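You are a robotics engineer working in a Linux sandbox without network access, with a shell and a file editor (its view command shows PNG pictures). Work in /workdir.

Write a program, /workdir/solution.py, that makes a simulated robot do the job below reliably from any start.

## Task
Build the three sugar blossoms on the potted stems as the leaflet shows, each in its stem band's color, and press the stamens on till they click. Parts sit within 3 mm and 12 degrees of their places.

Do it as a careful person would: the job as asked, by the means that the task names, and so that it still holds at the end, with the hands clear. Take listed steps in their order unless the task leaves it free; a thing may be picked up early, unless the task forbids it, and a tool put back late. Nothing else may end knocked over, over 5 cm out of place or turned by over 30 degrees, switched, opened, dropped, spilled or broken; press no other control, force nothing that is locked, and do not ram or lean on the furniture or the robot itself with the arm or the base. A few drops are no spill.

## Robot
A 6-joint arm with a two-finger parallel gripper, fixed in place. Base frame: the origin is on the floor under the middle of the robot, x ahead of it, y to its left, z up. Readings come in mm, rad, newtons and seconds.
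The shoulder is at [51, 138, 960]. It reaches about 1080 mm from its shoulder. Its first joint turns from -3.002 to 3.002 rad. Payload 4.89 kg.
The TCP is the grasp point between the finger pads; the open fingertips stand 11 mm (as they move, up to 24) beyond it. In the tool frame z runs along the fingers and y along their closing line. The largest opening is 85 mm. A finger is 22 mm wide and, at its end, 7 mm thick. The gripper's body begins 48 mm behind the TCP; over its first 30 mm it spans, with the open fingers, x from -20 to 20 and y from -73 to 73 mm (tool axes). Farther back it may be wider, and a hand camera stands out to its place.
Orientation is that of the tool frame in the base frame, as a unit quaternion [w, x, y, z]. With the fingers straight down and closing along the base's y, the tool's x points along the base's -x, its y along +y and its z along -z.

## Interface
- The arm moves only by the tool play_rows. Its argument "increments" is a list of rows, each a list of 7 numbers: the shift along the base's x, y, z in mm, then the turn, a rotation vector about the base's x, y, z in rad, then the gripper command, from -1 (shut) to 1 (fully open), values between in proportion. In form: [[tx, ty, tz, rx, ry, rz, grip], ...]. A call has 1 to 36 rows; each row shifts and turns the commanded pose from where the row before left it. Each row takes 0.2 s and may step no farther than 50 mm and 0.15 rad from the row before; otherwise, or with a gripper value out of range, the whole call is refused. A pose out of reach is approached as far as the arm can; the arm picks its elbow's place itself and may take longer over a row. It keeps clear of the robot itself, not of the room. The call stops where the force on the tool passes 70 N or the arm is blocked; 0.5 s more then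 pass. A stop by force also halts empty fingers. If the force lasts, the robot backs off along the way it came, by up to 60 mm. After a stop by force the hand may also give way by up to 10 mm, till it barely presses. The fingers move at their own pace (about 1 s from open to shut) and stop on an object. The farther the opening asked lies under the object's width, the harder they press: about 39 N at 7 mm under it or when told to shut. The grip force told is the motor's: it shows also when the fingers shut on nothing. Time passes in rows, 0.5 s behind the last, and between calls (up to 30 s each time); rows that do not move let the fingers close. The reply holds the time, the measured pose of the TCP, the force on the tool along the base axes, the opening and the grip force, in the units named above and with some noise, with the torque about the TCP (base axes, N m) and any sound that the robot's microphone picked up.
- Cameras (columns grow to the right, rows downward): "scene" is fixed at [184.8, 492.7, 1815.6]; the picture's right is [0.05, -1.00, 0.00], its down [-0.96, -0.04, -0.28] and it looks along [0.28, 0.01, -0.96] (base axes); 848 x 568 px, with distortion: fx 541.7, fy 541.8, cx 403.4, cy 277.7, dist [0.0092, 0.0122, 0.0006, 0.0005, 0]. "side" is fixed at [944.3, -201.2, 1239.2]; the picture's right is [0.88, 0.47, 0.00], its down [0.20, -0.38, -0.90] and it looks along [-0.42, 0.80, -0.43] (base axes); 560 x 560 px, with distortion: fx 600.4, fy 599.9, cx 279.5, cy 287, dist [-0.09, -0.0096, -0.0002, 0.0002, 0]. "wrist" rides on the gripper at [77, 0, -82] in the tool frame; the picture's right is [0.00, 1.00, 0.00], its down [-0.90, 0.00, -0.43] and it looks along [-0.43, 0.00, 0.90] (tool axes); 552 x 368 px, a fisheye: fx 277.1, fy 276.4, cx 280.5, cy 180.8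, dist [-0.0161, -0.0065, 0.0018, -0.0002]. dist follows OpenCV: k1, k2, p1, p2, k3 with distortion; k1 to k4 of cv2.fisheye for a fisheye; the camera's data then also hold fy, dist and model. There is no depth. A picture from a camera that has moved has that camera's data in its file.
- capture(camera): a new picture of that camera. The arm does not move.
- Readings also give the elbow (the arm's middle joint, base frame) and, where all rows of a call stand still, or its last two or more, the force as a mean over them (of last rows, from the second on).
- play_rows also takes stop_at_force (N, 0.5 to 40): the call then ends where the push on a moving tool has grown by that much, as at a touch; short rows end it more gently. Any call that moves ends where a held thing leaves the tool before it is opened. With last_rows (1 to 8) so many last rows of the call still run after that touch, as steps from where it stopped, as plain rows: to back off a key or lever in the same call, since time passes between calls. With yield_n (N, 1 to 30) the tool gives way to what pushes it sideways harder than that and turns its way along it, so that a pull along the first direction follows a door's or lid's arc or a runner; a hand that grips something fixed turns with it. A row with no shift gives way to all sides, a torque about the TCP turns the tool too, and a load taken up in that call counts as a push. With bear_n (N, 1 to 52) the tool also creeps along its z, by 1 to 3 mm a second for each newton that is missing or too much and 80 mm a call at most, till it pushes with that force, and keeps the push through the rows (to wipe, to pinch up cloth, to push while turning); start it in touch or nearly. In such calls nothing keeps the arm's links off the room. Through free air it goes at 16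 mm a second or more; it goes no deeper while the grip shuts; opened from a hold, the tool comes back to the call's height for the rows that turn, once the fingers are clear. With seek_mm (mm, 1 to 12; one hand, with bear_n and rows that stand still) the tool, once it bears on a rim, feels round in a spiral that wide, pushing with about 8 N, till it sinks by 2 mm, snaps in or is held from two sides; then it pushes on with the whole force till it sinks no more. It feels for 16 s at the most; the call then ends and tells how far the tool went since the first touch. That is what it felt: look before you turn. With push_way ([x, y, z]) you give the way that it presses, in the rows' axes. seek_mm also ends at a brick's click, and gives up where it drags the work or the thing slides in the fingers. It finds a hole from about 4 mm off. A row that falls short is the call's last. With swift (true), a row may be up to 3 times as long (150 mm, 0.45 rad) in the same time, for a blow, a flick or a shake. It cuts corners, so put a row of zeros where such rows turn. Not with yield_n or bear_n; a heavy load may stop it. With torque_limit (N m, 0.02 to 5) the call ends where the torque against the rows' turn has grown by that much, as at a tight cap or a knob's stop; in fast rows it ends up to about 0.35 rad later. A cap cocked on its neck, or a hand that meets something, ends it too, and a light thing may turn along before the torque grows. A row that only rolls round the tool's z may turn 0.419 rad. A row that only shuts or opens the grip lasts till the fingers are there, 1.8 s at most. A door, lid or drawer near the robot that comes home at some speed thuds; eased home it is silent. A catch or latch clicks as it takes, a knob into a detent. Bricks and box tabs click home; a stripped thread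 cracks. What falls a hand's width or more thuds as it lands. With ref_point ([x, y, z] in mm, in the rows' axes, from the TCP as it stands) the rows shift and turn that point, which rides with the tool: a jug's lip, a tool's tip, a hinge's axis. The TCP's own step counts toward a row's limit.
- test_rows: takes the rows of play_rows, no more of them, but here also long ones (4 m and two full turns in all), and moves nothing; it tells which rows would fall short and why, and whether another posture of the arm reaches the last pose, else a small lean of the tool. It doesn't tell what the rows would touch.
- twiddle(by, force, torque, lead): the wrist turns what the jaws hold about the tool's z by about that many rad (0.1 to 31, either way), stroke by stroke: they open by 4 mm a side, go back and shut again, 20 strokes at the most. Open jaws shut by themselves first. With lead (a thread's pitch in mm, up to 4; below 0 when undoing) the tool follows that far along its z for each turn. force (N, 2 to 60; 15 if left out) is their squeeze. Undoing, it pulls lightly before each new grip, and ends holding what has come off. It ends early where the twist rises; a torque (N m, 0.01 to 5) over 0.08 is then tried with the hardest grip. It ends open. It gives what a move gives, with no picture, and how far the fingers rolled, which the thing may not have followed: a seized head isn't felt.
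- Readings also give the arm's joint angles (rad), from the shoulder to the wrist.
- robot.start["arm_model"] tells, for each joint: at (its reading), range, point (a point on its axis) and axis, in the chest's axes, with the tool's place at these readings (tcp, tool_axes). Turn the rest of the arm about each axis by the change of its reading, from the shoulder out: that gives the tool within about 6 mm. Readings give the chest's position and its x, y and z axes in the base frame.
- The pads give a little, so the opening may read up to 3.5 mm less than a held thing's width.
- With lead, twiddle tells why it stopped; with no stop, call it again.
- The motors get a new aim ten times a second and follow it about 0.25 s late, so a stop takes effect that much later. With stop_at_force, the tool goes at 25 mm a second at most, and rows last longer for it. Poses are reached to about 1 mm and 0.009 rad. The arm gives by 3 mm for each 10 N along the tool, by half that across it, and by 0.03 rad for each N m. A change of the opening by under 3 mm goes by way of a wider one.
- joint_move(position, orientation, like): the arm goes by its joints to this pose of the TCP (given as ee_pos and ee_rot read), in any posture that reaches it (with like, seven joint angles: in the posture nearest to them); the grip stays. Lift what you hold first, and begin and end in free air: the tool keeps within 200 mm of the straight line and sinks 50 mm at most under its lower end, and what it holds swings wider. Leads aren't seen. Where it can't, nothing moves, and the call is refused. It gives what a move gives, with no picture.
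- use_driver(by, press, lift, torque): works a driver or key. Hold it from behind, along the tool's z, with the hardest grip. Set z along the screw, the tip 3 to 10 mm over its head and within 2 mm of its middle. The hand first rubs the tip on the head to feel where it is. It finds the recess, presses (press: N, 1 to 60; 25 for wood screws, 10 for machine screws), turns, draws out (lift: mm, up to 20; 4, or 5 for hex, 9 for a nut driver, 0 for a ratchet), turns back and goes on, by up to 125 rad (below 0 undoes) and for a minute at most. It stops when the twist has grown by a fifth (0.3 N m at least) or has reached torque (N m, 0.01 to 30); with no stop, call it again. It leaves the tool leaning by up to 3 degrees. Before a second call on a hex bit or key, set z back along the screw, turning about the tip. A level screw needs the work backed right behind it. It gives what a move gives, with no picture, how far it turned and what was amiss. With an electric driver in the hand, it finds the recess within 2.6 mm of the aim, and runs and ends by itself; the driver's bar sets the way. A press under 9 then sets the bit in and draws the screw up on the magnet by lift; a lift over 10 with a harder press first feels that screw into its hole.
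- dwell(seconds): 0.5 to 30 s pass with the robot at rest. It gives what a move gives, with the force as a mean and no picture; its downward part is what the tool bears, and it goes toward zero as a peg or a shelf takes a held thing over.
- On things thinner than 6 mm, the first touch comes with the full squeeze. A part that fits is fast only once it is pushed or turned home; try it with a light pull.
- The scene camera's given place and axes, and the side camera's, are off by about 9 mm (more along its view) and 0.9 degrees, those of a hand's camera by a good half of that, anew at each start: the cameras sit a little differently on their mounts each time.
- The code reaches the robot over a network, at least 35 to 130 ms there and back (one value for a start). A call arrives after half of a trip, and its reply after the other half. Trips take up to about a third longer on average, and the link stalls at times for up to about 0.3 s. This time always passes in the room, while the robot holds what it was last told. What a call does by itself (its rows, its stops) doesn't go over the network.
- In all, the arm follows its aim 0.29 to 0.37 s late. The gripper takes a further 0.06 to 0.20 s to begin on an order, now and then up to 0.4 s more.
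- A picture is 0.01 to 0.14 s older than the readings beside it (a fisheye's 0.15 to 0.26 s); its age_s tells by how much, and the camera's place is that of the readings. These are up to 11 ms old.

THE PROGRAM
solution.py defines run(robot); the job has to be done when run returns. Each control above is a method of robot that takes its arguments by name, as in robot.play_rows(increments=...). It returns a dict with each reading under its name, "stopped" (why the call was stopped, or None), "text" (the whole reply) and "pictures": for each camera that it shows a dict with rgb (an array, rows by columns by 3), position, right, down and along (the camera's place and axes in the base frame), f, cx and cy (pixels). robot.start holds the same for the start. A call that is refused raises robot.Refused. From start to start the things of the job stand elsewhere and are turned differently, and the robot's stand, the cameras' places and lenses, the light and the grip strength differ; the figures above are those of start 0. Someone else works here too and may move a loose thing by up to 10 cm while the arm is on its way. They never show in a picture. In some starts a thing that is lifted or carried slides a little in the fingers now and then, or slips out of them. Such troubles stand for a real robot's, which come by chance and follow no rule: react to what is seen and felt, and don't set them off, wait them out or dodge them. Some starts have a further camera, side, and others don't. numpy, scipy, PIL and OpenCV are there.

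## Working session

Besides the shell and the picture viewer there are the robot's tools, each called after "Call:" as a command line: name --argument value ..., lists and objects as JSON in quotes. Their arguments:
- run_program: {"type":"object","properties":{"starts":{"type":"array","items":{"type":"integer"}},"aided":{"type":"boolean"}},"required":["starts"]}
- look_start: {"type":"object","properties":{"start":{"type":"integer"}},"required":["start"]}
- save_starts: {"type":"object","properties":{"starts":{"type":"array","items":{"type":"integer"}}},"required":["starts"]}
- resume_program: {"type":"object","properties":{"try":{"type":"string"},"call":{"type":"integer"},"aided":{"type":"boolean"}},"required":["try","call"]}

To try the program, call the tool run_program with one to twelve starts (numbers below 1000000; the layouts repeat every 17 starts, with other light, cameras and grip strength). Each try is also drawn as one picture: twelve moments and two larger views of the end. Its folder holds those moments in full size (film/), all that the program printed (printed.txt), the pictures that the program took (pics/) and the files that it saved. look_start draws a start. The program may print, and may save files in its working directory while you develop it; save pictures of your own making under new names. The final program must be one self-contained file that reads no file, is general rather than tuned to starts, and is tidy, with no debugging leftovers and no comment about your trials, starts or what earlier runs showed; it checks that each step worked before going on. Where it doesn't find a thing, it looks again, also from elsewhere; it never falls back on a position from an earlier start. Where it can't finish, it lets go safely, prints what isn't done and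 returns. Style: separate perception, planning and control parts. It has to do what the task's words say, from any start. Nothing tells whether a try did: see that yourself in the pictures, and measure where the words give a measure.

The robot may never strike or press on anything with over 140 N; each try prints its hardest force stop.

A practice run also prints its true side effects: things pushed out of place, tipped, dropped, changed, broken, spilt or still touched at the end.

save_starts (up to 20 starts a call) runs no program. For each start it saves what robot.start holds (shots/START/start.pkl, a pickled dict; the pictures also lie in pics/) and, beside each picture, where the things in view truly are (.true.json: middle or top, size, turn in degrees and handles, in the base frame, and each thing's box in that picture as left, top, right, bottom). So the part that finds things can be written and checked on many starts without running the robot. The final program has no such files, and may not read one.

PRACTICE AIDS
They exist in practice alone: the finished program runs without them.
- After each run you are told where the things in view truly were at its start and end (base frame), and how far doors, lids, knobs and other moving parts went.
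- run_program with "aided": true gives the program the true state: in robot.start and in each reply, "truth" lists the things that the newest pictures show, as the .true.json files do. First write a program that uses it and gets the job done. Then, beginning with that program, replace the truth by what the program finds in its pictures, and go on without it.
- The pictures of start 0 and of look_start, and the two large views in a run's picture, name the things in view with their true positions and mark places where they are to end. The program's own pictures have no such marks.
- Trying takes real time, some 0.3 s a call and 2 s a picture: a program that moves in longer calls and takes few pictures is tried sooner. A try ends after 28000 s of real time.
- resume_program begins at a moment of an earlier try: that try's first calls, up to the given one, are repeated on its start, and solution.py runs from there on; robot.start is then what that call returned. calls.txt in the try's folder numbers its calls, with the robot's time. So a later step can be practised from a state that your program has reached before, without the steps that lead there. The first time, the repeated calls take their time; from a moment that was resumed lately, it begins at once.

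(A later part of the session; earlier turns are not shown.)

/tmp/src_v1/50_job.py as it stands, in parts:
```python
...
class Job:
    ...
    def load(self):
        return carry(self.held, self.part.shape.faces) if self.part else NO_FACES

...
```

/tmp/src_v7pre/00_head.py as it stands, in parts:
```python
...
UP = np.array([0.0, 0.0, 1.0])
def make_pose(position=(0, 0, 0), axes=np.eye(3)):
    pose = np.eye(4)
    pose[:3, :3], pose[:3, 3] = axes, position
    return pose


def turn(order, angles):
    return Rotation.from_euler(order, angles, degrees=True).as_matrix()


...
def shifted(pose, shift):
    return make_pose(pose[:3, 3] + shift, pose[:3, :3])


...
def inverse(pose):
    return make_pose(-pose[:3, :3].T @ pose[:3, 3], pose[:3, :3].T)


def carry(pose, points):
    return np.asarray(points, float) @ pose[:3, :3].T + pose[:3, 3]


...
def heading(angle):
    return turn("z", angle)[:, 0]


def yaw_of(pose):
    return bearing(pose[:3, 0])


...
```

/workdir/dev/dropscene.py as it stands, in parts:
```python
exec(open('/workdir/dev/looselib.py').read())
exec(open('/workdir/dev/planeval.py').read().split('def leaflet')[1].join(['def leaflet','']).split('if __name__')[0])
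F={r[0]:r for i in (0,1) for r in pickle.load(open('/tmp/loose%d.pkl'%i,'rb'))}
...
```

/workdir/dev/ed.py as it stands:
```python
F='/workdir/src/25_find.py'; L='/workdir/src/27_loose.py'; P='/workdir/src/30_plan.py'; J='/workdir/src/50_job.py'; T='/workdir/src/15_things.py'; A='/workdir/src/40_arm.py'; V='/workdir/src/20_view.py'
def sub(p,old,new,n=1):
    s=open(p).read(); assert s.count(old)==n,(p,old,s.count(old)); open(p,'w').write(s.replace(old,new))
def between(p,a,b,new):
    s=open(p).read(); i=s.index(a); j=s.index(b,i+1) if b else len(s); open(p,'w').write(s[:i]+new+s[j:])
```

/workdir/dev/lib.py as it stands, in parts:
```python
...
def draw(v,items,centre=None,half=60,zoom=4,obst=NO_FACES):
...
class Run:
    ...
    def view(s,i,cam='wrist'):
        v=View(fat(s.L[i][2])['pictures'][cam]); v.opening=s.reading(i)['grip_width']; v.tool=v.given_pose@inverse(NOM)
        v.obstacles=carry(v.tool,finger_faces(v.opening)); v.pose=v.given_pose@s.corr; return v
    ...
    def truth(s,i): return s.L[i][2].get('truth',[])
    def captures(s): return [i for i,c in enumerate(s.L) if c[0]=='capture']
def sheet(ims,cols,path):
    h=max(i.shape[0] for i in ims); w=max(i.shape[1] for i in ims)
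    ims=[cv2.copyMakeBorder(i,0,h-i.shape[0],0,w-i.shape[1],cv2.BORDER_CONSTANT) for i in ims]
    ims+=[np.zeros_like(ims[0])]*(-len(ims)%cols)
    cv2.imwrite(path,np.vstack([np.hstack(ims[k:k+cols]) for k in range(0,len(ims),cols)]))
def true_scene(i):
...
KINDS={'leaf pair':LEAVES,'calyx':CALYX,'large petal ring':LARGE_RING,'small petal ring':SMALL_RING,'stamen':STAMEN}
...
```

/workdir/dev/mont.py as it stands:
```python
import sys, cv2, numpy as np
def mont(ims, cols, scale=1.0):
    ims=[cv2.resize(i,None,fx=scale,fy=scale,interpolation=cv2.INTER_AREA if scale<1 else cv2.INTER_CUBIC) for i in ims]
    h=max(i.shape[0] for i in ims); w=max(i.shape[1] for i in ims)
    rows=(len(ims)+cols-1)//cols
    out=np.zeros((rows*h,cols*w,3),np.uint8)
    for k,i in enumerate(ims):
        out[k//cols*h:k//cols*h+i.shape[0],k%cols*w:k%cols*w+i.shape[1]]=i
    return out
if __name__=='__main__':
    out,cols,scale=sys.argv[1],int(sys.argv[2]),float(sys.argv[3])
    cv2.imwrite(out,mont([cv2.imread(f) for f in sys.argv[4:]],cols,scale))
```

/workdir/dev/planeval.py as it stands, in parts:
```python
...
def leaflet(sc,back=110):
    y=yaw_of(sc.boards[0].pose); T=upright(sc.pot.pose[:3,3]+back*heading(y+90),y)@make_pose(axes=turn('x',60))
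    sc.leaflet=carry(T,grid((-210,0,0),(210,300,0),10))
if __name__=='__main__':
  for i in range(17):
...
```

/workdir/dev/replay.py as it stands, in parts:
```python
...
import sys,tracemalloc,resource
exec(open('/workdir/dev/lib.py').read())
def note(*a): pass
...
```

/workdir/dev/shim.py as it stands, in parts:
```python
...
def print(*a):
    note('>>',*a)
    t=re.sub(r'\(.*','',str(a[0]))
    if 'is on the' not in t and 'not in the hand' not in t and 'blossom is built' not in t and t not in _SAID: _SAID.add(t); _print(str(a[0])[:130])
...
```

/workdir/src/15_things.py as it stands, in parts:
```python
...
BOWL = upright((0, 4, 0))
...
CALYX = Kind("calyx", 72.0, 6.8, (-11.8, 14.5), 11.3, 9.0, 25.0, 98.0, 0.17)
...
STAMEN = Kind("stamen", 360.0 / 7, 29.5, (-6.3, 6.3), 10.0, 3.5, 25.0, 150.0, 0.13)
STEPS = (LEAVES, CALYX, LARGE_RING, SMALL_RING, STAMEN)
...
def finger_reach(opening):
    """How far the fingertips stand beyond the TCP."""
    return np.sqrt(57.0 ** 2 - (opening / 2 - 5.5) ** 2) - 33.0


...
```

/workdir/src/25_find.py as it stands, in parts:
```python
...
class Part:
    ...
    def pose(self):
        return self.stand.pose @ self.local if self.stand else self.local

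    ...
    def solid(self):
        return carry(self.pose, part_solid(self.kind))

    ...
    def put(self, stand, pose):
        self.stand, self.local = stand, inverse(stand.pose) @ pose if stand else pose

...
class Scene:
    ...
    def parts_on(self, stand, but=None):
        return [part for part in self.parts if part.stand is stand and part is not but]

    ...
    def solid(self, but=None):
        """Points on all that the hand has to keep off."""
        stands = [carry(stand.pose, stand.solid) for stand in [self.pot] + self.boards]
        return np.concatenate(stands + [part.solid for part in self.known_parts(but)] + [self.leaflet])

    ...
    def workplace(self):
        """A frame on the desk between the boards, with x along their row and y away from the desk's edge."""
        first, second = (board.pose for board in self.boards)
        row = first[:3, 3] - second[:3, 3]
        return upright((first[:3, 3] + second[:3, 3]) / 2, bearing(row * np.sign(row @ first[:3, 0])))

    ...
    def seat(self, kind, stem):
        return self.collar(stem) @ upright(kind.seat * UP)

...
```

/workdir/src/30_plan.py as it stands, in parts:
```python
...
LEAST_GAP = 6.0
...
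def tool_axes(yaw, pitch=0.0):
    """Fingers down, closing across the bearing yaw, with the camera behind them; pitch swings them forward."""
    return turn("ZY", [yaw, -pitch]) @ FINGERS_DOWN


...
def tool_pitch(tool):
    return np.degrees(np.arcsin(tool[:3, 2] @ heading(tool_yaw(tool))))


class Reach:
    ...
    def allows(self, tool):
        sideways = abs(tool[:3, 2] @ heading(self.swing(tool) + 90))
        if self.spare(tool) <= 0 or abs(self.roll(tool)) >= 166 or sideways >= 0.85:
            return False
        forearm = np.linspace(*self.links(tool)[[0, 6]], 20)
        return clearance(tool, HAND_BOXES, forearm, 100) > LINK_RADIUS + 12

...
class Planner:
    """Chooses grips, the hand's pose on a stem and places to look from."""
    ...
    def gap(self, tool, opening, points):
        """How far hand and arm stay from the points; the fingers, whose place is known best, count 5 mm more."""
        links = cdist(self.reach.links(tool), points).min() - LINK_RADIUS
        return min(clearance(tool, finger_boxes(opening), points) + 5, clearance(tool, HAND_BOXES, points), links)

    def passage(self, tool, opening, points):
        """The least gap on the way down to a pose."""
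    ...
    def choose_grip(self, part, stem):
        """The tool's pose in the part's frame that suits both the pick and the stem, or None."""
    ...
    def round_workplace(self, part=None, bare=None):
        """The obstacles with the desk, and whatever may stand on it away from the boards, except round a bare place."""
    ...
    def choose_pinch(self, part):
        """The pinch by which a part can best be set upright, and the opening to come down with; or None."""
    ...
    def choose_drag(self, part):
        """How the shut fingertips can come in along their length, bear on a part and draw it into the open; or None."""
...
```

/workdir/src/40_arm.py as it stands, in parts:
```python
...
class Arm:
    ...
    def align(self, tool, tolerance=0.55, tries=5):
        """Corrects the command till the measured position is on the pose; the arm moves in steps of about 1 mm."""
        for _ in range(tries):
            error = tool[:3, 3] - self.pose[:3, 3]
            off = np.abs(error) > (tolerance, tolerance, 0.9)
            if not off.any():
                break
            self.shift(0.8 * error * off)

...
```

```bash
cd /workdir; python dev/story.py runs/025_* 2>/dev/null || python dev/story.py $(ls runs | grep ^025) | cut -c1-420
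```

```text
== runs/025_start17
== 025_start17
34 DROP green leaf pair fit(.59,.85 z13 t0) grip(p0 w74) =74 OK@89
128 DROP green leaf pair fit(.51,.84 z13 t1) grip(p0 w74) =74 OK@183
221 DROP green calyx fit(.42,.75 z15 t179) pinch(p20 w14) =13 lay(p-72 t87) fit(.22,.55 z11 t62) grip(p-31 w26) =26 OK@326
392 DROP white large ring fit(.47,.92 z32 t0) grip(p0 w55) =54 OK@448
458 DROP pink large ring fit(.42,.87 z32 t0) grip(p-0 w55) =55 OK@514
524 DROP purple small ring fit(.39,.95 z39 t8) grip(p-5 w40) =40 <a move was hindered (hand bears on something).> <pot has moved.> <purple small ring has turned in fingers.> lay(p18 t4) fit(.45,.92 z15 t7) grip(p-4 w40) =40 OK@657
669 <white small ring is not where it was.> fit(.61,.91 z8 t0) grip(p0 w40) =40 OK@716
== 025_start22
104 DROP green leaf pair fit(.53,.84 z12 t1) pinch(p-0 w21) =20 lay(p0 t1) fit(.53,.70 z3 t1) grip(p7 w74) =74 OK@204
249 <green calyx has turned in fingers.> lay(p6 t3) fit(.44,.84 z6 t1) grip(p-1 w26) =26 OK@307
321 DROP green calyx fit(.46,.80 z15 t180) pinch(p30 w14) =14 lay(p-60 t90) fit(.29,.72 z9 t54) grip(p-23 w26) =26 OK@418
490 DROP pink large ring fit(.41,.67 z15 t1) grip(p7 w55) =54 OK@547
557 DROP purple small ring fit(.34,.73 z16 t180) pinch(p20 w11) =0 <fingers missed purple small ring.> fit(.40,.81 z16 t179) pinch(p30 w41) =41 lay(p-72 t78) fit(.49,.86 z6 t2) grip(p20 w40) =40 OK@718
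729 <fingers missed white small ring.> fit(.20,.44 z29 t101) pinch(p30 w37) =37 DROP white small ring fit(.42,.81 z11 t167) pinch(p30 w43) =43 lay(p-66 t71) fit(.48,.81 z6 t1) grip(p1 w40) =40 OK@851
862 DROP pink small ring fit(.34,.57 z18 t37) grip(p-12 w40) =40 OK@919
929 DROP yellow stamen fit(.52,.83 z18 t0) grip(p18 w13) =12 OK@989
1001 DROP yellow stamen fit(.48,.83 z18 t0) grip(p0 w13) =12 OK@1062
== 025_start23
33 DROP green leaf pair fit(.61,.91 z11 t0) grip(p0 w74) =74 OK@90
157 DROP green calyx fit(.47,.81 z30 t1) grip(p1 w26) =26 OK@216
229 DROP green calyx fit(.30,.57 z17 t63) pinch(p-30 w27) =28 lay(p30 t2) fit(.45,.71 z5 t1) grip(p13 w26) =26 OK@319
393 DROP white large ring fit(.16,.43 z5 t108) <white large ring had to be drawn into open.> fit(.16,0.13 z17 t48) fit(.18,0.00 z87 t128) fit(.28,.00 z91 t124) <Left for now: fingers cannot get at white large ring.>
513 <pink large ring is not where it was.> fit(.34,.91 z31 t144) pinch(p-0 w55) =54 DROP pink large ring fit(.42,.82 z31 t143) pinch(p-10 w55) =55 lay(p-54 t99) fit(.42,.81 z7 t2) grip(p1 w55) =55 OK@638
740 DROP purple small ring fit(.54,.95 z15 t0) grip(p0 w40) =40 OK@795
805 DROP white small ring fit(.55,.57 z6 t1) <Left for now: fingers cannot get at white small ring.>
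872 <Left for now: fingers cannot get at white small ring.>
883 DROP yellow stamen fit(.53,.87 z34 t0) grip(p0 w13) =12 OK@941
952 DROP yellow stamen fit(.49,.84 z35 t0) grip(p0 w13) =13 OK@1013
1029 <Left for now: fingers cannot get at white small ring.>
1045 <Left for now: fingers cannot get at white small ring.>
== 025_start24
213 DROP purple large ring fit(.47,.80 z15 t7) grip(p13 w55) =55 OK@268
277 DROP white large ring fit(.45,.92 z31 t0) grip(p6 w55) =54 OK@333
344 DROP pink large ring fit(.42,.85 z10 t171) pinch(p30 w54) =54 lay(p-60 t81) fit(.39,.80 z6 t1) grip(p1 w55) =55 OK@437
447 DROP purple small ring fit(.54,.75 z15 t1) grip(p6 w40) =40 OK@504
514 DROP white small ring fit(.49,.78 z15 t1) grip(p1 w40) =41 OK@569
579 DROP pink small ring fit(.36,.66 z6 t180) pinch(p20 w10) =3 <fingers missed pink small ring.> fit(.34,.71 z6 t179) pinch(p30 w41) =41 lay(p-60 t90) fit(.35,.75 z6 t1) grip(p1 w40) =40 OK@703
782 DROP yellow stamen fit(.45,.73 z14 t90) pinch(p0 w13) =13 lay(p-60 t32) fit(.30,.89 z8 t0) grip(p0 w13) =13 OK@885
== 025_start27
63 DROP green leaf pair fit(.56,.69 z29 t0) grip(p-0 w74) =74 OK@120
130 DROP green leaf pair fit(.51,.72 z13 t0) grip(p-0 w74) =74 OK@191
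201 DROP green calyx fit(.38,.60 z7 t2) grip(p2 w26) =26 OK@257
270 DROP green calyx fit(.35,.70 z9 t61) pinch(p-20 w27) =28 lay(p-72 t9) fit(.48,.73 z6 t1) grip(p1 w26) =26 OK@364
374 DROP green calyx fit(.33,.62 z9 t66) pinch(p30 w27) =28 lay(p-36 t0) fit(.47,.74 z6 t1) grip(p1 w26) =26 OK@465
474 DROP purple large ring fit(.50,.91 z32 t0) grip(p-0 w55) =54 OK@532
607 DROP purple small ring fit(.10,.21 z19 t62) fit(.11,.33 z20 t66) pinch(p-10 w42) =41 lay(p30 t25) fit(.47,.74 z7 t1) grip(p1 w40) =40 OK@743
755 <white small ring is not where it was.> fit(.50,.77 z16 t1) grip(p1 w40) =40 OK@809
819 DROP pink small ring fit(.49,.74 z16 t1) grip(p-1 w40) =40 OK@878
950 DROP yellow stamen fit(.44,.90 z33 t0) grip(p0 w13) =13 OK@1014
== 025_start31
243 DROP white large ring fit(.48,.97 z16 t1) grip(p-1 w55) =54 OK@301
305 <pink large ring is not where it was.> fit(.30,.74 z27 t50) grip(p-37 w55) =55 DROP pink large ring fit(.42,.59 z17 t21) grip(p-14 w55) =55 OK@394
433 DROP white small ring fit(.51,.83 z7 t1) grip(p25 w40) =40 grip(p0 w40) =41 OK@526
537 DROP pink small ring fit(.31,.69 z16 t179) pinch(p20 w10) =0 <fingers missed pink small ring.> fit(.28,.70 z16 t179) pinch(p30 w41) =39 fit(.30,.73 z16 t179) pinch(p30 w40) =38 fit(.28,.73 z16 t179) pinch(p30 w41) =41 lay(p-72 t77) <a move was hindered : held thing left tool> fit(.40,.78 z7 t179) pinch(p30 w41) =41 lay(p-60 t89) fit(.44,.84 z7 t0) grip(p0 w40) =41 OK@759
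771 DROP yellow stamen fit(.37,.74 z15 t90) pinch(p20 w11) =12 lay(p-60 t10) fit(.43,.97 z8 t0) grip(p12 w13) =13 OK@870
891 DROP yellow stamen fit(.42,.74 z20 t0) grip(p0 w13) =0 <fingers missed yellow stamen.> fit(.29,.80 z15 t90) pinch(p10 w13) =12 lay(p-60 t23) fit(.42,.78 z8 t0) grip(p0 w13) =12 <yellow stamen has come loose in fingers.> lay(p0 t0) fit(.50,.93 z9 t0) grip(p0 w13) =12 OK@1057
```

```bash
cd /workdir; awk '$1>=524 && $1<=580' runs/025_start17/notes.txt | cut -c1-220; cat dev/calls.py; python dev/calls.py 025_start17 548-562
```

```text
524 t1064 INJECT purple small ring 2 13
529 t1072 >> Trying again: the purple small ring is not in the hand.
531 t1073 confirm pot edge 0.42 449.14 colour 0.66 0.41 [552.76 564.77 750.69] -114.12
531 t1073 part purple small ring edge 0.11 108.43 colour 0.61 1.00 moved [1.41 1.98 0.07] 29.19 [0.09 0.1  0.11 0.11 0.11 0.09]
533 t1075 confirm pot edge 0.42 862.02 colour 0.60 0.52 [552.6  564.84 750.74] -113.99
533 t1075 part purple small ring edge 0.08 215.07 colour 0.56 1.00 moved [ 1.53  3.4  -0.  ] -28.22 [0.06 0.07 0.07 0.07 0.08 0.08]
541 t1091 confirm pot edge 0.35 1706.40 colour 0.64 0.87 [552.94 564.83 750.68] -113.91
541 t1091 candidate purple small ring 1.17 [320.25 700.39 780.  ] 0.83 0.06
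552 t1128 loose purple small ring cover 0.95 edge 0.39 [320.88 688.36 788.97] 7.62 [(10, 0.68), (10, 0.67), (170, 0.48), (10, 0.48), (10, 0.46)]
552 t1128 grip cost 4.06
552 t1128 pick purple small ring True yaw -9.04 pitch -4.96 rel 0.00 40.50 52.50
558 t1154 gripped 40.40 19.20 [ 0.03 -0.44  0.28] [0.45 0.01 0.14]
559 t1154 held purple small ring True edge 0.18 [0.18] [ 0.01  1.14  0.02  3.64 -1.09 -4.66]
565 t1163 held purple small ring False edge 0.19 [0.19 0.18 0.16 0.05 0.19 0.17 0.16] [ 0.01  0.15 -1.38  0.33 -1.85 -1.06]
565 t1163 confirm pot edge 0.37 964.24 colour 0.65 0.52 [552.74 564.76 750.88] -114.11
567 t1166 held purple small ring False edge 0.11 [0.11 0.09 0.09 0.07 0.11 0.09 0.1 ] [ 0.05 -0.25 -0.68 -0.55 -1.28  0.2 ]
567 t1166 stays pot 0.38 358.64 [0.04 0.21 0.08]
567 t1166 spindle 0 edge 0.51 50.27 moved [-0.08 -0.41  0.27] [0.1  0.12 0.23]
568 t1168 >> Trying again: a move was hindered (the hand bears on something).
573 t1175 held purple small ring False edge 0.16 [0.16 0.16 0.15 0.04 0.17 0.14 0.16] [-0.08  0.24  1.1   0.5   4.07  1.44]
573 t1175 confirm pot edge 0.36 1395.89 colour 0.66 0.79 [552.95 565.48 750.77] -113.90
575 t1178 held purple small ring False edge 0.11 [0.11 0.09 0.1  0.05 0.12 0.1  0.08] [ 0.    0.14 -0.54  0.5  -1.55 -1.33]
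575 t1178 stays pot 0.35 622.71 [ 0.47  0.06 -0.04]
575 t1178 spindle 0 edge 0.49 39.97 moved [-0.24 -0.16  0.  ] [0.15 0.09 0.24]
580 t1184 probe [ 0.63 -0.06 -4.69] [ 1.21 -1.78  7.62]
import pickle,sys,numpy as np
L=pickle.load(open(f'/workdir/runs/{sys.argv[1]}/log.pkl','rb'))
for rng in sys.argv[2:]:
  a,b=map(int,rng.split('-'))
  for i in range(a,b+1):
    n,k,r=L[i]
    if n=='capture': continue
    rows=np.array(k['increments']); print(i,len(rows),rows[:,:3].sum(0).round(),'%.2f'%np.linalg.norm(rows[:,3:6],axis=1).sum(),'->',r['ee_pos'],np.degrees(r['joint angles'])[[0,1,3,4,5,6]].round(),r['wrist_force'],r['grip_width'],(r['stopped'] or '')[:60],[l[:160] for l in r['text'].split('\n') if 'out of reach' in l] or '')
  print()
549 5 [  0.   0. 163.] 0.00 -> [319.2, 698.7, 1008.8] [ 59.  35.  63.  99.  90. -10.] [0.2, 0.3, 0.6] 85.2  
550 10 [0. 0. 0.] 1.22 -> [319.6, 699.9, 1008.7] [ 59.  35.  63.  98.  90. -81.] [0.0, -0.3, -0.4] 85.2  
551 23 [   0.    0. -163.] 0.00 -> [320.1, 699.5, 845.4] [ 59.  43.  76. 118.  90. -81.] [-0.2, 0.0, 0.2] 85.2  
553 5 [  0.   0. 163.] 0.00 -> [319.1, 698.3, 1009.3] [ 59.  35.  63.  98.  90. -81.] [0.3, 0.5, -1.1] 85.2  
554 21 [  3. -10.   0.] 2.60 -> [322.4, 689.8, 1009.0] [58. 39. 56. 87. 88. 67.] [0.6, 0.1, -0.1] 52.5  
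555 23 [   0.    0. -163.] 0.00 -> [323.1, 689.5, 846.0] [ 58.  45.  70. 107.  88.  67.] [-0.8, 0.2, -0.2] 52.5  
556 3 [  0.   0. -16.] 0.00 -> [323.0, 689.5, 830.2] [ 58.  46.  71. 109.  88.  67.] [0.2, 0.0, 0.8] 52.5  
557 5 [  0.   0. -20.] 0.00 -> [322.8, 689.5, 809.9] [ 58.  47.  72. 111.  88.  67.] [-0.1, -0.4, 0.6] 52.5  
558 3 [0. 0. 0.] 0.00 -> [323.0, 689.8, 810.2] [ 58.  47.  71. 111.  88.  67.] [-0.6, -0.9, -0.7] 40.4  
560 3 [ 0.  0. 14.] 0.00 -> [323.1, 689.7, 824.1] [ 58.  46.  71. 110.  88.  67.] [-0.2, -0.1, -0.6] 40.4  
561 6 [  0.   0. 185.] 0.00 -> [323.0, 689.8, 1009.5] [58. 39. 56. 87. 88. 67.] [-0.3, -0.2, -0.7] 40.4  
562 15 [ 155. -160.    0.] 1.33 -> [478.4, 529.1, 1009.1] [ 37.  17.  97. 133.  82. -23.] [-0.1, -1.1, 0.4] 40.4  
```

```bash
cd /workdir; awk '$1>=580 && $1<=612' runs/025_start17/notes.txt | cut -c1-200; python dev/calls.py 025_start17 566-592 | cut -c1-170; cat > /tmp/v1.py <<'E'
exec(open('/workdir/dev/lib.py').read())
R=Run('025_start17'); ims=[]
for i in (552,559,565,567,575,R.captures()[[k>585 for k in R.captures()].index(True)]):
    v=R.view(i); T=[t for t in R.truth(i) if t['name'].startswith('small')]; T.sort(key=lambda t:np.linalg.norm(np.array(t['centre'])-v.tool[:3,3])); t=T[0]
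    print(i,t['centre'],t['yaw'],t['tilt'],carry(inverse(v.tool),t['centre']),tool_pitch(v.tool))
    im=draw(v,[],np.array(t['centre']),60,3); cv2.putText(im,str(i),(5,20),0,0.7,(0,255,255),2); ims.append(im)
sheet(ims,3,'/tmp/a.png')
E
python /tmp/v1.py
```

```text
580 t1184 probe [ 0.63 -0.06 -4.69] [ 1.21 -1.78  7.62]
584 t1189 probe [ 0.26 -0.07 -2.19] [ 0.18 -0.2  -0.08]
585 t1190 probe [ 0.16  0.03 -3.29] [ 0.13 -0.01 -0.18]
586 t1192 probe [ 0.16 -0.07 -5.09] [0.15 0.04 0.05]
587 t1194 probe [ 0.26 -0.07 -6.39] [ 0.03  0.1  -0.2 ]
587 t1194 lead [ 0.67 -0.99  0.  ] Placing(cost=np.float64(0.6914142715659869), spin=np.float64(144.0), rise=np.float64(6.8))
588 t1195 lowered [ 1.03 -1.36  8.61] [ 0.4  -0.32  2.23] None
589 t1195 stays pot 0.06 576.54 [ 0.39  1.34 -0.95]
599 t1210 discover pot 0.35 [558.45 555.98 750.77] -129.90
599 t1210 confirm pot edge 0.38 1410.49 colour 0.59 0.70 [556.38 558.74 750.68] -126.19
599 t1210 >> Trying again: the pot has moved.
603 t1216 held purple small ring False edge 0.10 [0.07 0.07 0.05 0.08 0.1  0.05 0.1 ] [ 4.54  0.09  0.69 -0.64 21.58  0.16]
603 t1216 >> Trying again: the purple small ring has turned in the fingers.
605 t1218 confirm pot edge 0.40 393.28 colour 0.56 0.35 [556.44 558.5  750.69] -126.41
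605 t1218 laying cost 0.16
605 t1218 lay purple small ring yaw 45.00 pitch 18.00 tilt 4.11 [436.94 627.   777.89]
608 t1236 !! play_rows ["stopped in row 7: the force on the tool changed by as much as was asked; the commanded pose now lies on the row's line, as far along as the tool got"] [436.8, 626.1, 781.2] 41
566 10 [-50.  18. -40.] 0.41 -> [524.4, 494.1, 968.4] [ 35.  29.  78. 103.  88. -26.] [0.1, -1.0, 0.6] 40.4  
568 2 [-0.  0. -8.] 0.02 -> [525.0, 495.0, 964.2] [ 35.  30.  77. 102.  89. -26.] [0.5, -0.1, 8.0] 40.4  
569 2 [ 0.  0. 48.] 0.00 -> [524.1, 495.1, 1008.5] [ 35.  28.  73.  96.  89. -26.] [-0.7, -0.2, -0.3] 40.4  
570 15 [18. 51.  0.] 1.34 -> [542.3, 546.2, 1008.9] [ 43.  29.  78. 120. 107.  53.] [-0.2, -0.4, -0.3] 40.4  
572 6 [ -22. -108.    0.] 0.00 -> [520.9, 438.8, 1008.6] [ 37.  16.  97. 127. 105.  47.] [0.4, -0.6, 0.0] 40.4  
574 9 [  2.  54. -40.] 0.36 -> [522.2, 492.9, 968.9] [ 34.  25.  85. 113.  87.  44.] [0.4, 0.3, 1.0] 40.4  
576 2 [ 0. -1. -9.] 0.04 -> [522.4, 491.9, 964.2] [ 34.  26.  85. 113.  86.  45.] [-0.2, -0.7, 7.6] 40.4  
577 1 [ 0.  0. -3.] 0.00 -> [522.8, 491.0, 962.8] [ 34.  26.  86. 113.  86.  45.] [0.8, -2.2, 11.3] 41.0  
578 1 [-1.  1. -2.] 0.00 -> [522.8, 491.5, 961.9] [ 34.  26.  86. 113.  86.  45.] [1.5, -3.1, 12.0] 41.0  
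579 1 [-1.  0. -1.] 0.00 -> [522.4, 491.7, 960.5] [ 34.  26.  86. 114.  86.  45.] [0.8, -3.5, 11.2] 41.0  
580 4 [ 0.  0. -2.] 0.00 -> [522.7, 491.8, 955.8] [ 34.  26.  86. 114.  86.  45.] [0.9, -1.3, 5.7] 41.0  
581 1 [0. 0. 2.] 0.00 -> [521.8, 492.2, 955.5] [ 34.  26.  86. 114.  86.  45.] [1.7, 0.8, 1.4] 41.0  
582 2 [ 2. -2.  5.] 0.00 -> [523.3, 490.8, 960.8] [ 34.  26.  86. 113.  86.  45.] [0.0, 0.5, 0.2] 41.0  
583 1 [-0.  0.  0.] 0.00 -> [523.1, 490.9, 960.5] [ 34.  26.  86. 113.  86.  45.] [1.3, -0.1, 0.5] 41.0  
584 4 [ 0.  0. -2.] 0.00 -> [523.0, 490.8, 958.3] [ 34.  26.  86. 114.  86.  45.] [0.7, 0.2, -0.2] 41.0  
585 4 [ 0.  0. -1.] 0.00 -> [522.9, 490.9, 957.2] [ 34.  26.  86. 114.  86.  45.] [0.3, 0.2, 0.1] 41.0  
586 4 [ 0.  0. -2.] 0.00 -> [522.9, 490.8, 955.4] [ 34.  26.  86. 114.  86.  45.] [-0.3, 0.1, 0.0] 41.0  
587 4 [ 0.  0. -1.] 0.00 -> [523.0, 490.8, 954.1] [ 34.  26.  86. 114.  86.  45.] [0.2, -0.5, 0.0] 41.0  
588 3 [ 0.  0. -2.] 0.00 -> [523.1, 490.5, 953.6] [ 34.  26.  86. 114.  86.  45.] [0.5, -0.4, 3.2] 41.0  
590 4 [ 0.  0. 16.] 0.00 -> [522.1, 490.7, 967.2] [ 34.  25.  85. 112.  86.  45.] [-0.5, 0.0, -0.5] 41.0  
591 2 [ 0.  0. 41.] 0.00 -> [523.1, 490.5, 1008.8] [ 34.  24.  81. 107.  86.  45.] [0.1, 0.1, 0.1] 41.0  
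592 6 [-73.  98.   9.] 0.22 -> [449.0, 588.4, 1018.1] [ 49.  27.  76. 109.  99.  59.] [0.1, -0.1, 0.5] 41.0  

552 [320.0, 687.0, 789.0] -46.0 7 [ 8.83 10.41 55.87] 0.39896526202842525
559 [320.0, 685.0, 790.0] -42.0 23 [ 0.71 -3.82 20.16] -4.868204774579501
565 [581.0, 482.0, 989.0] 22.0 32 [ 0.43 -3.14 20.09] 20.16004213707957
567 [525.0, 493.0, 947.0] 26.0 14 [ 0.52 -2.47 20.74] -2.718712034259776
575 [522.0, 491.0, 949.0] -45.0 13 [ 0.34 -3.86 19.21] 0.18936401005347914
589 [522.0, 490.0, 936.0] -47.0 16 [ 0.83 -2.88 16.8 ] -1.6607490722247427
```

View /tmp/a.png

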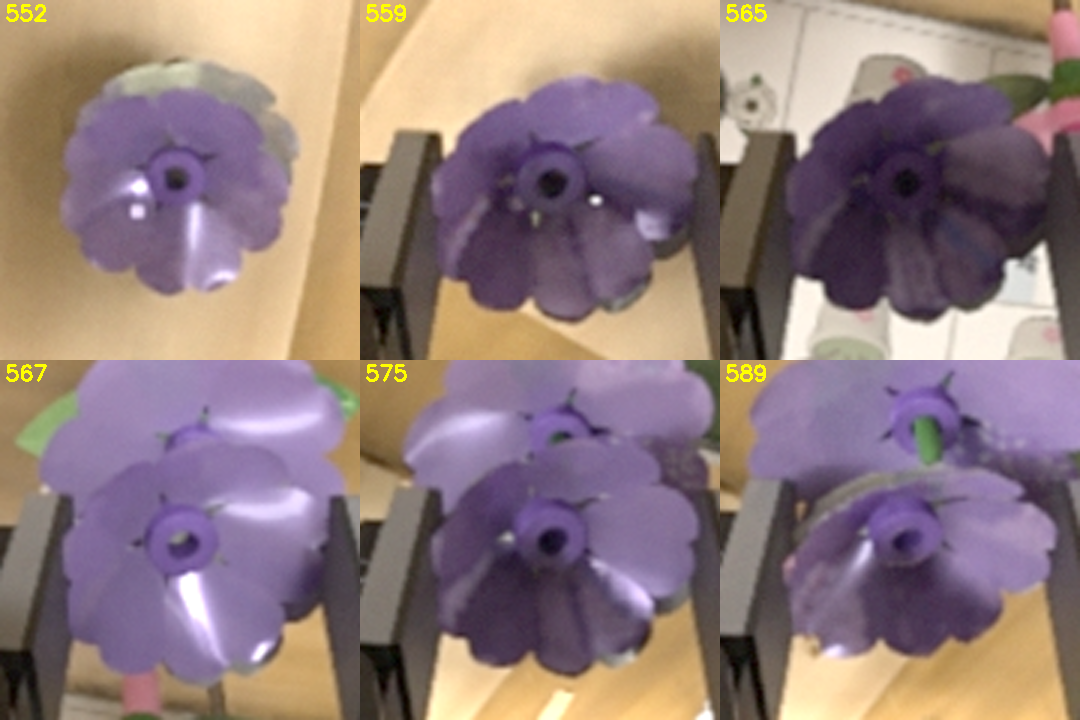

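```bash
cd /workdir; cat > /tmp/e1.py <<'E'
exec(open('/workdir/dev/ed.py').read())
sub(A,'''            if not off.any():
''','''            if not off.any() or np.linalg.norm(self.force) > 4:
''')
E
python /tmp/e1.py
cat > dev/zone.py <<'E'
exec(open('/workdir/dev/planeval.py').read().split('if __name__')[0])
def setup(i,kind,rng):
    sc,Re=true_scene(i); leaflet(sc,125)
    for k in STEPS[:STEPS.index(kind)]:
        for st,p in enumerate([p for p in sc.parts if p.kind is k]): p.put(sc.pot,sc.seat(k,st))
    part=[p for p in sc.parts if p.kind is kind][0]
    while True:
        c=carry(sc.pot.pose,(0,4,0))+rng.uniform(50,130)*heading(rng.uniform(0,360))
        T=make_pose(c,turn('ZY',[rng.uniform(0,360),{STAMEN:90,CALYX:62}.get(kind,0)])); part.put(None,T); part.put(None,shifted(T,(750-part.solid[:,2].min())*UP))
        if cdist(part.solid,sc.solid(but=part)).min()>4 and not any(np.all(np.abs(carry(inverse(b.pose),c)[:2]-(0,8))<(140,88)) for b in sc.boards) and (c-sc.leaflet[0])@heading(yaw_of(sc.boards[0].pose)+90)<0: return sc,Re,part
def status(P,part):
    return 'grip' if P.choose_grip(part,0) is not None else 'pinch' if P.choose_pinch(part) else 'drag' if P.choose_drag(part) else None
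if __name__=='__main__':
    h=int(sys.argv[1]); out=[]
    for n in range(h,102,2):
        rng=np.random.default_rng(n); kind=STEPS[1:][n//2%4]; sc,Re,part=setup(n%17,kind,rng); t=time.time(); s=status(Planner(sc,Re),part)
        out.append((n,s)); print(n,kind.name,s,'%.0fs'%(time.time()-t),flush=True)
    pickle.dump(out,open('/tmp/zone%d.pkl'%h,'wb'))
E
(timeout 560 python dev/zone.py 0 > /tmp/z0.txt &  timeout 560 python dev/zone.py 1 > /tmp/z1.txt; wait); cat /tmp/z0.txt /tmp/z1.txt | awk '{print $(NF-1)}' | sort | uniq -c; grep -h None /tmp/z0.txt /tmp/z1.txt | tr '\n' ';'
```

```text
     26 None
      8 drag
     36 grip
     28 pinch
8 calyx None 17s;22 stamen None 5s;38 stamen None 21s;54 stamen None 20s;56 calyx None 5s;58 large ring None 32s;60 small ring None 44s;72 calyx None 14s;86 stamen None 18s;92 small ring None 29s;3 large ring None 39s;17 calyx None 15s;19 large ring None 40s;23 stamen None 22s;25 calyx None 15s;29 small ring None 27s;31 stamen None 7s;43 large ring None 34s;63 stamen None 9s;67 large ring None 44s;71 stamen None 20s;73 calyx None 6s;79 stamen None 18s;81 calyx None 7s;83 large ring None 29s;91 large ring None 19s;
```

```bash
cd /workdir; cat > /tmp/v1.py <<'E'
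exec(open('/workdir/dev/lib.py').read())
for name in ('011_start2','012_start13','012_start9','024_start210','024_start219'):
    L=pickle.load(open(f'/workdir/runs/{name}/log.pkl','rb'))
    i=next(i for i,c in enumerate(L) if c[0]=='play_rows' and 'left the tool' in str(c[2].get('stopped')))
    rows=np.array(L[i][1]['increments']); prev=next(r for n,k,r in L[i-1::-1] if n!='capture')
    T={}
    for c in L[:1]+L[i:]:
        for t in c[2].get('truth',[]) or []:
            if t['name']=='potted stems': pot=np.array(t['centre'])
            if t['name'] in KINDS and c is not L[0] and (t['centre'][2]<774 or t.get('tilt',0)>8): T[t['name']]=T.get(t['name']) or (t['centre'],t.get('tilt'))
    print(name,i,L[i][2]['stopped'][:18],'of',len(rows),'from',prev['ee_pos'],'stop',L[i][2]['ee_pos'],'pot',pot,{k:(v,round(np.linalg.norm((v[0]-pot)[:2]))) for k,v in T.items()})
    print('   before:',[(len(c[1]['increments']),np.sum(c[1]['increments'],0)[:3].round().tolist()) for c in L[i-4:i] if c[0]=='play_rows'])
E
python /tmp/v1.py
```

```text
011_start2 289 stopped in row 8:  of 9 from [517.0, 543.9, 1023.3] stop [435.9, 599.3, 1022.8] pot [530. 684. 851.] {'large petal ring': (([479.0, 662.0, 774.0], 67), 56)}
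   before: [(6, [-42.0, 102.0, 0.0]), (12, [5.0, -178.0, 14.0])]
012_start13 187 stopped in row 9:  of 10 from [681.6, 385.9, 1009.2] stop [641.9, 583.9, 1010.3] pot [579. 680. 851.] {'calyx': (([663.0, 400.0, 768.0], 63), 292)}
   before: [(3, [0.0, 0.0, 0.0]), (3, [0.0, 0.0, 14.0]), (6, [0.0, 0.0, 194.0])]
012_start9 416 stopped in row 8:  of 11 from [657.7, 280.1, 1005.8] stop [575.9, 452.4, 1007.0] pot [551. 602. 851.] {'stamen': (([629.0, 339.0, 768.0], 0), 274)}
   before: [(3, [0.0, 0.0, 0.0]), (3, [0.0, 0.0, 14.0]), (6, [0.0, 0.0, 187.0])]
024_start210 380 stopped in row 8:  of 9 from [661.4, 489.6, 1008.4] stop [557.6, 602.1, 1007.9] pot [530. 705. 851.] {'stamen': (([596.0, 635.0, 765.0], 90), 96)}
   before: [(3, [0.0, 0.0, 0.0]), (3, [0.0, 0.0, 14.0]), (6, [0.0, 0.0, 189.0])]
024_start219 340 stopped in row 5:  of 6 from [373.0, 695.9, 1013.4] stop [428.2, 673.7, 1014.1] pot [565. 653. 851.] {'small petal ring': (([585.0, 729.0, 760.0], 12), 79), 'stamen': (([687.0, 653.0, 989.0], 14), 122)}
   before: [(3, [0.0, 0.0, 0.0]), (3, [0.0, 0.0, 14.0]), (6, [0.0, 0.0, 192.0])]
```

```bash
cd /workdir; cat > dev/zone2.py <<'E'
exec(open('/workdir/dev/zone.py').read().split("if __name__=='__main__'")[0])
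NONE=[8,22,38,54,56,58,60,72,86,92,3,17,19,23,25,29,31,43,63,67,71,73,79,81,83,91]
def crop(points,c,r=420): return points[np.linalg.norm(points[:,:2]-c[:2],axis=1)<r]
def access(P,part,points):
    n=0
    for yaw,pitch in itertools.product(range(0,360,20),(0,25,-25,-50)):
        ax=tool_axes(yaw,pitch); tool=make_pose(part.middle+(8+11*abs(np.sin(np.radians(pitch))))*UP-ax[:,2]*finger_reach(20),ax)
        n+=P.reach.allows(tool) and P.gap(tool,20,points)>=LEAST_GAP
    return n
def free(P,tool,opening,points):
    return P.reach.allows(tool) and P.gap(tool,opening,points)>=LEAST_GAP and (P.passage(shifted(tool,-30*tool[:3,2]),opening,points)>=LEAST_GAP)
def ways(P,sc,a,points):
    c=carry(sc.pot.pose,BOWL[:3,3]); h=heading(a)
    A=any(free(P,make_pose(c-(r+3)*h+z*UP-ax[:,2]*24-ax[:,0]*0+(-11*np.cos(np.radians(p)))*h,ax),0,points) for z,r in ((22,44),(36,47)) for p,dy in ((30,0),(30,25),(30,-25),(-45,180),(-60,180),(-45,150),(-45,210),(-60,150),(-60,210)) for ax in [tool_axes(a+dy,p)])
    return A
def rim(P,sc,points):
    c=carry(sc.pot.pose,BOWL[:3,3]); loc=carry(inverse(sc.pot.pose@BOWL),points); pts=points[~((np.hypot(loc[:,0],loc[:,1])<51)&(loc[:,2]<65.5))]; n=0; low=0
    for a,flip,pitch,lean in itertools.product(range(0,360,15),(90,-90),(0,25,-25,-45),(0,20)):
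        ax=Rotation.from_rotvec(np.radians(lean)*heading(a+90)).as_matrix()@tool_axes(a+flip,pitch)
        ok=free(P,make_pose(c+47.5*heading(a)+(61+11*abs(np.sin(np.radians(pitch))))*UP-ax[:,2]*24,ax),14,pts); n+=ok; low+=ok and pitch==0
    return n,low
if __name__=='__main__':
  for n in NONE[int(sys.argv[1])::2]:
    rng=np.random.default_rng(n); kind=STEPS[1:][n//2%4]; sc,Re,part=setup(n%17,kind,rng); P=Planner(sc,Re); home=sc.pot.pose; W=sc.workplace()
    pts=crop(P.round_workplace(part,part.middle),part.middle); a0=access(P,part,pts); r=rim(P,sc,pts); res=[]
    others=np.r_[part.solid,sc.leaflet,np.concatenate([carry(b.pose,b.solid) for b in sc.boards])]
    for a in range(0,360,30):
        sc.pot.pose=home; A=ways(P,sc,a+yaw_of(W),np.r_[pts,part.solid]); row=[]
        for d in (38,70):
            sc.pot.pose=shifted(home,d*heading(a+yaw_of(W))); pot=np.concatenate([carry(sc.pot.pose,sc.pot.solid)]+[p.solid[::5] for p in sc.parts_on(sc.pot)])
            ok=cdist(pot,crop(others,pot[0],220)).min()>4 and carry(inverse(W),sc.pot.pose[:3,3])[1]>-55 and (d==38 or row[0]>=0)
            row.append(access(P,part,crop(P.round_workplace(part,part.middle),part.middle)) if ok else -1)
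        res.append((a,A,*row))
    sc.pot.pose=home
    print(n,kind.name[:5],np.round(carry(inverse(W),part.middle)-carry(inverse(W),home[:3,3]))[:2],'now',a0,'rim',r,'best38',max(x[2] for x in res),'push38',max([x[2] for x in res if x[1]]+[-1]),'best70',max(x[3] for x in res),'push70',max([x[3] for x in res if x[1]]+[-1]),flush=True)
E
(timeout 560 python dev/zone2.py 0 > /tmp/z0.txt 2>&1 &  timeout 560 python dev/zone2.py 1 > /tmp/z1.txt 2>&1; wait); cat /tmp/z0.txt /tmp/z1.txt | sed 's/np.int64//g'
```

```text
8 calyx [56. 43.] now 1 rim ((6), (0)) best38 17 push38 0 best70 27 push70 3
38 stame [-64.  55.] now 1 rim ((6), (0)) best38 19 push38 16 best70 27 push70 27
56 calyx [73. 81.] now 1 rim ((3), (0)) best38 8 push38 1 best70 10 push70 2
60 small [47. 62.] now 0 rim ((2), (0)) best38 4 push38 4 best70 11 push70 11
86 stame [-34.  87.] now 0 rim ((8), (0)) best38 3 push38 3 best70 16 push70 16
3 large [11. 97.] now 0 rim ((7), (0)) best38 1 push38 0 best70 7 push70 5
19 large [79. 24.] now 0 rim ((5), (0)) best38 5 push38 5 best70 18 push70 9
25 calyx [44. 42.] now 0 rim ((6), (0)) best38 13 push38 0 best70 29 push70 1
31 stame [ 36. 109.] now 0 rim ((6), (0)) best38 4 push38 4 best70 7 push70 7
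63 stame [71. 69.] now 0 rim ((3), (0)) best38 6 push38 6 best70 10 push70 10
71 stame [-35. -63.] now 0 rim ((7), (0)) best38 6 push38 6 best70 14 push70 14
79 stame [22. 61.] now 0 rim ((0), (0)) best38 5 push38 5 best70 22 push70 22
83 large [25. 71.] now 0 rim ((6), (0)) best38 2 push38 2 best70 7 push70 7
22 stame [-33.  77.] now 0 rim ((1), (0)) best38 0 push38 0 best70 3 push70 0
54 stame [-41. -45.] now 0 rim ((7), (0)) best38 6 push38 6 best70 13 push70 13
58 large [-15.  73.] now 0 rim ((5), (0)) best38 1 push38 1 best70 4 push70 4
72 calyx [67. 98.] now 1 rim ((10), (0)) best38 17 push38 8 best70 27 push70 25
92 small [20. 95.] now 0 rim ((6), (0)) best38 5 push38 5 best70 18 push70 18
17 calyx [-25. 111.] now 0 rim ((6), (0)) best38 0 push38 0 best70 4 push70 3
23 stame [ 12. -96.] now 5 rim ((4), (0)) best38 13 push38 13 best70 32 push70 32
29 small [ 2. 69.] now 0 rim ((3), (0)) best38 1 push38 1 best70 4 push70 4
43 large [52. 89.] now 0 rim ((2), (0)) best38 5 push38 5 best70 13 push70 8
67 large [ 2. 81.] now 0 rim ((7), (0)) best38 3 push38 3 best70 20 push70 20
73 calyx [-85.  41.] now 0 rim ((3), (0)) best38 5 push38 5 best70 8 push70 8
81 calyx [-40.  73.] now 0 rim ((2), (0)) best38 1 push38 1 best70 6 push70 6
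91 large [-32.  90.] now 0 rim ((5), (0)) best38 0 push38 0 best70 2 push70 2
```

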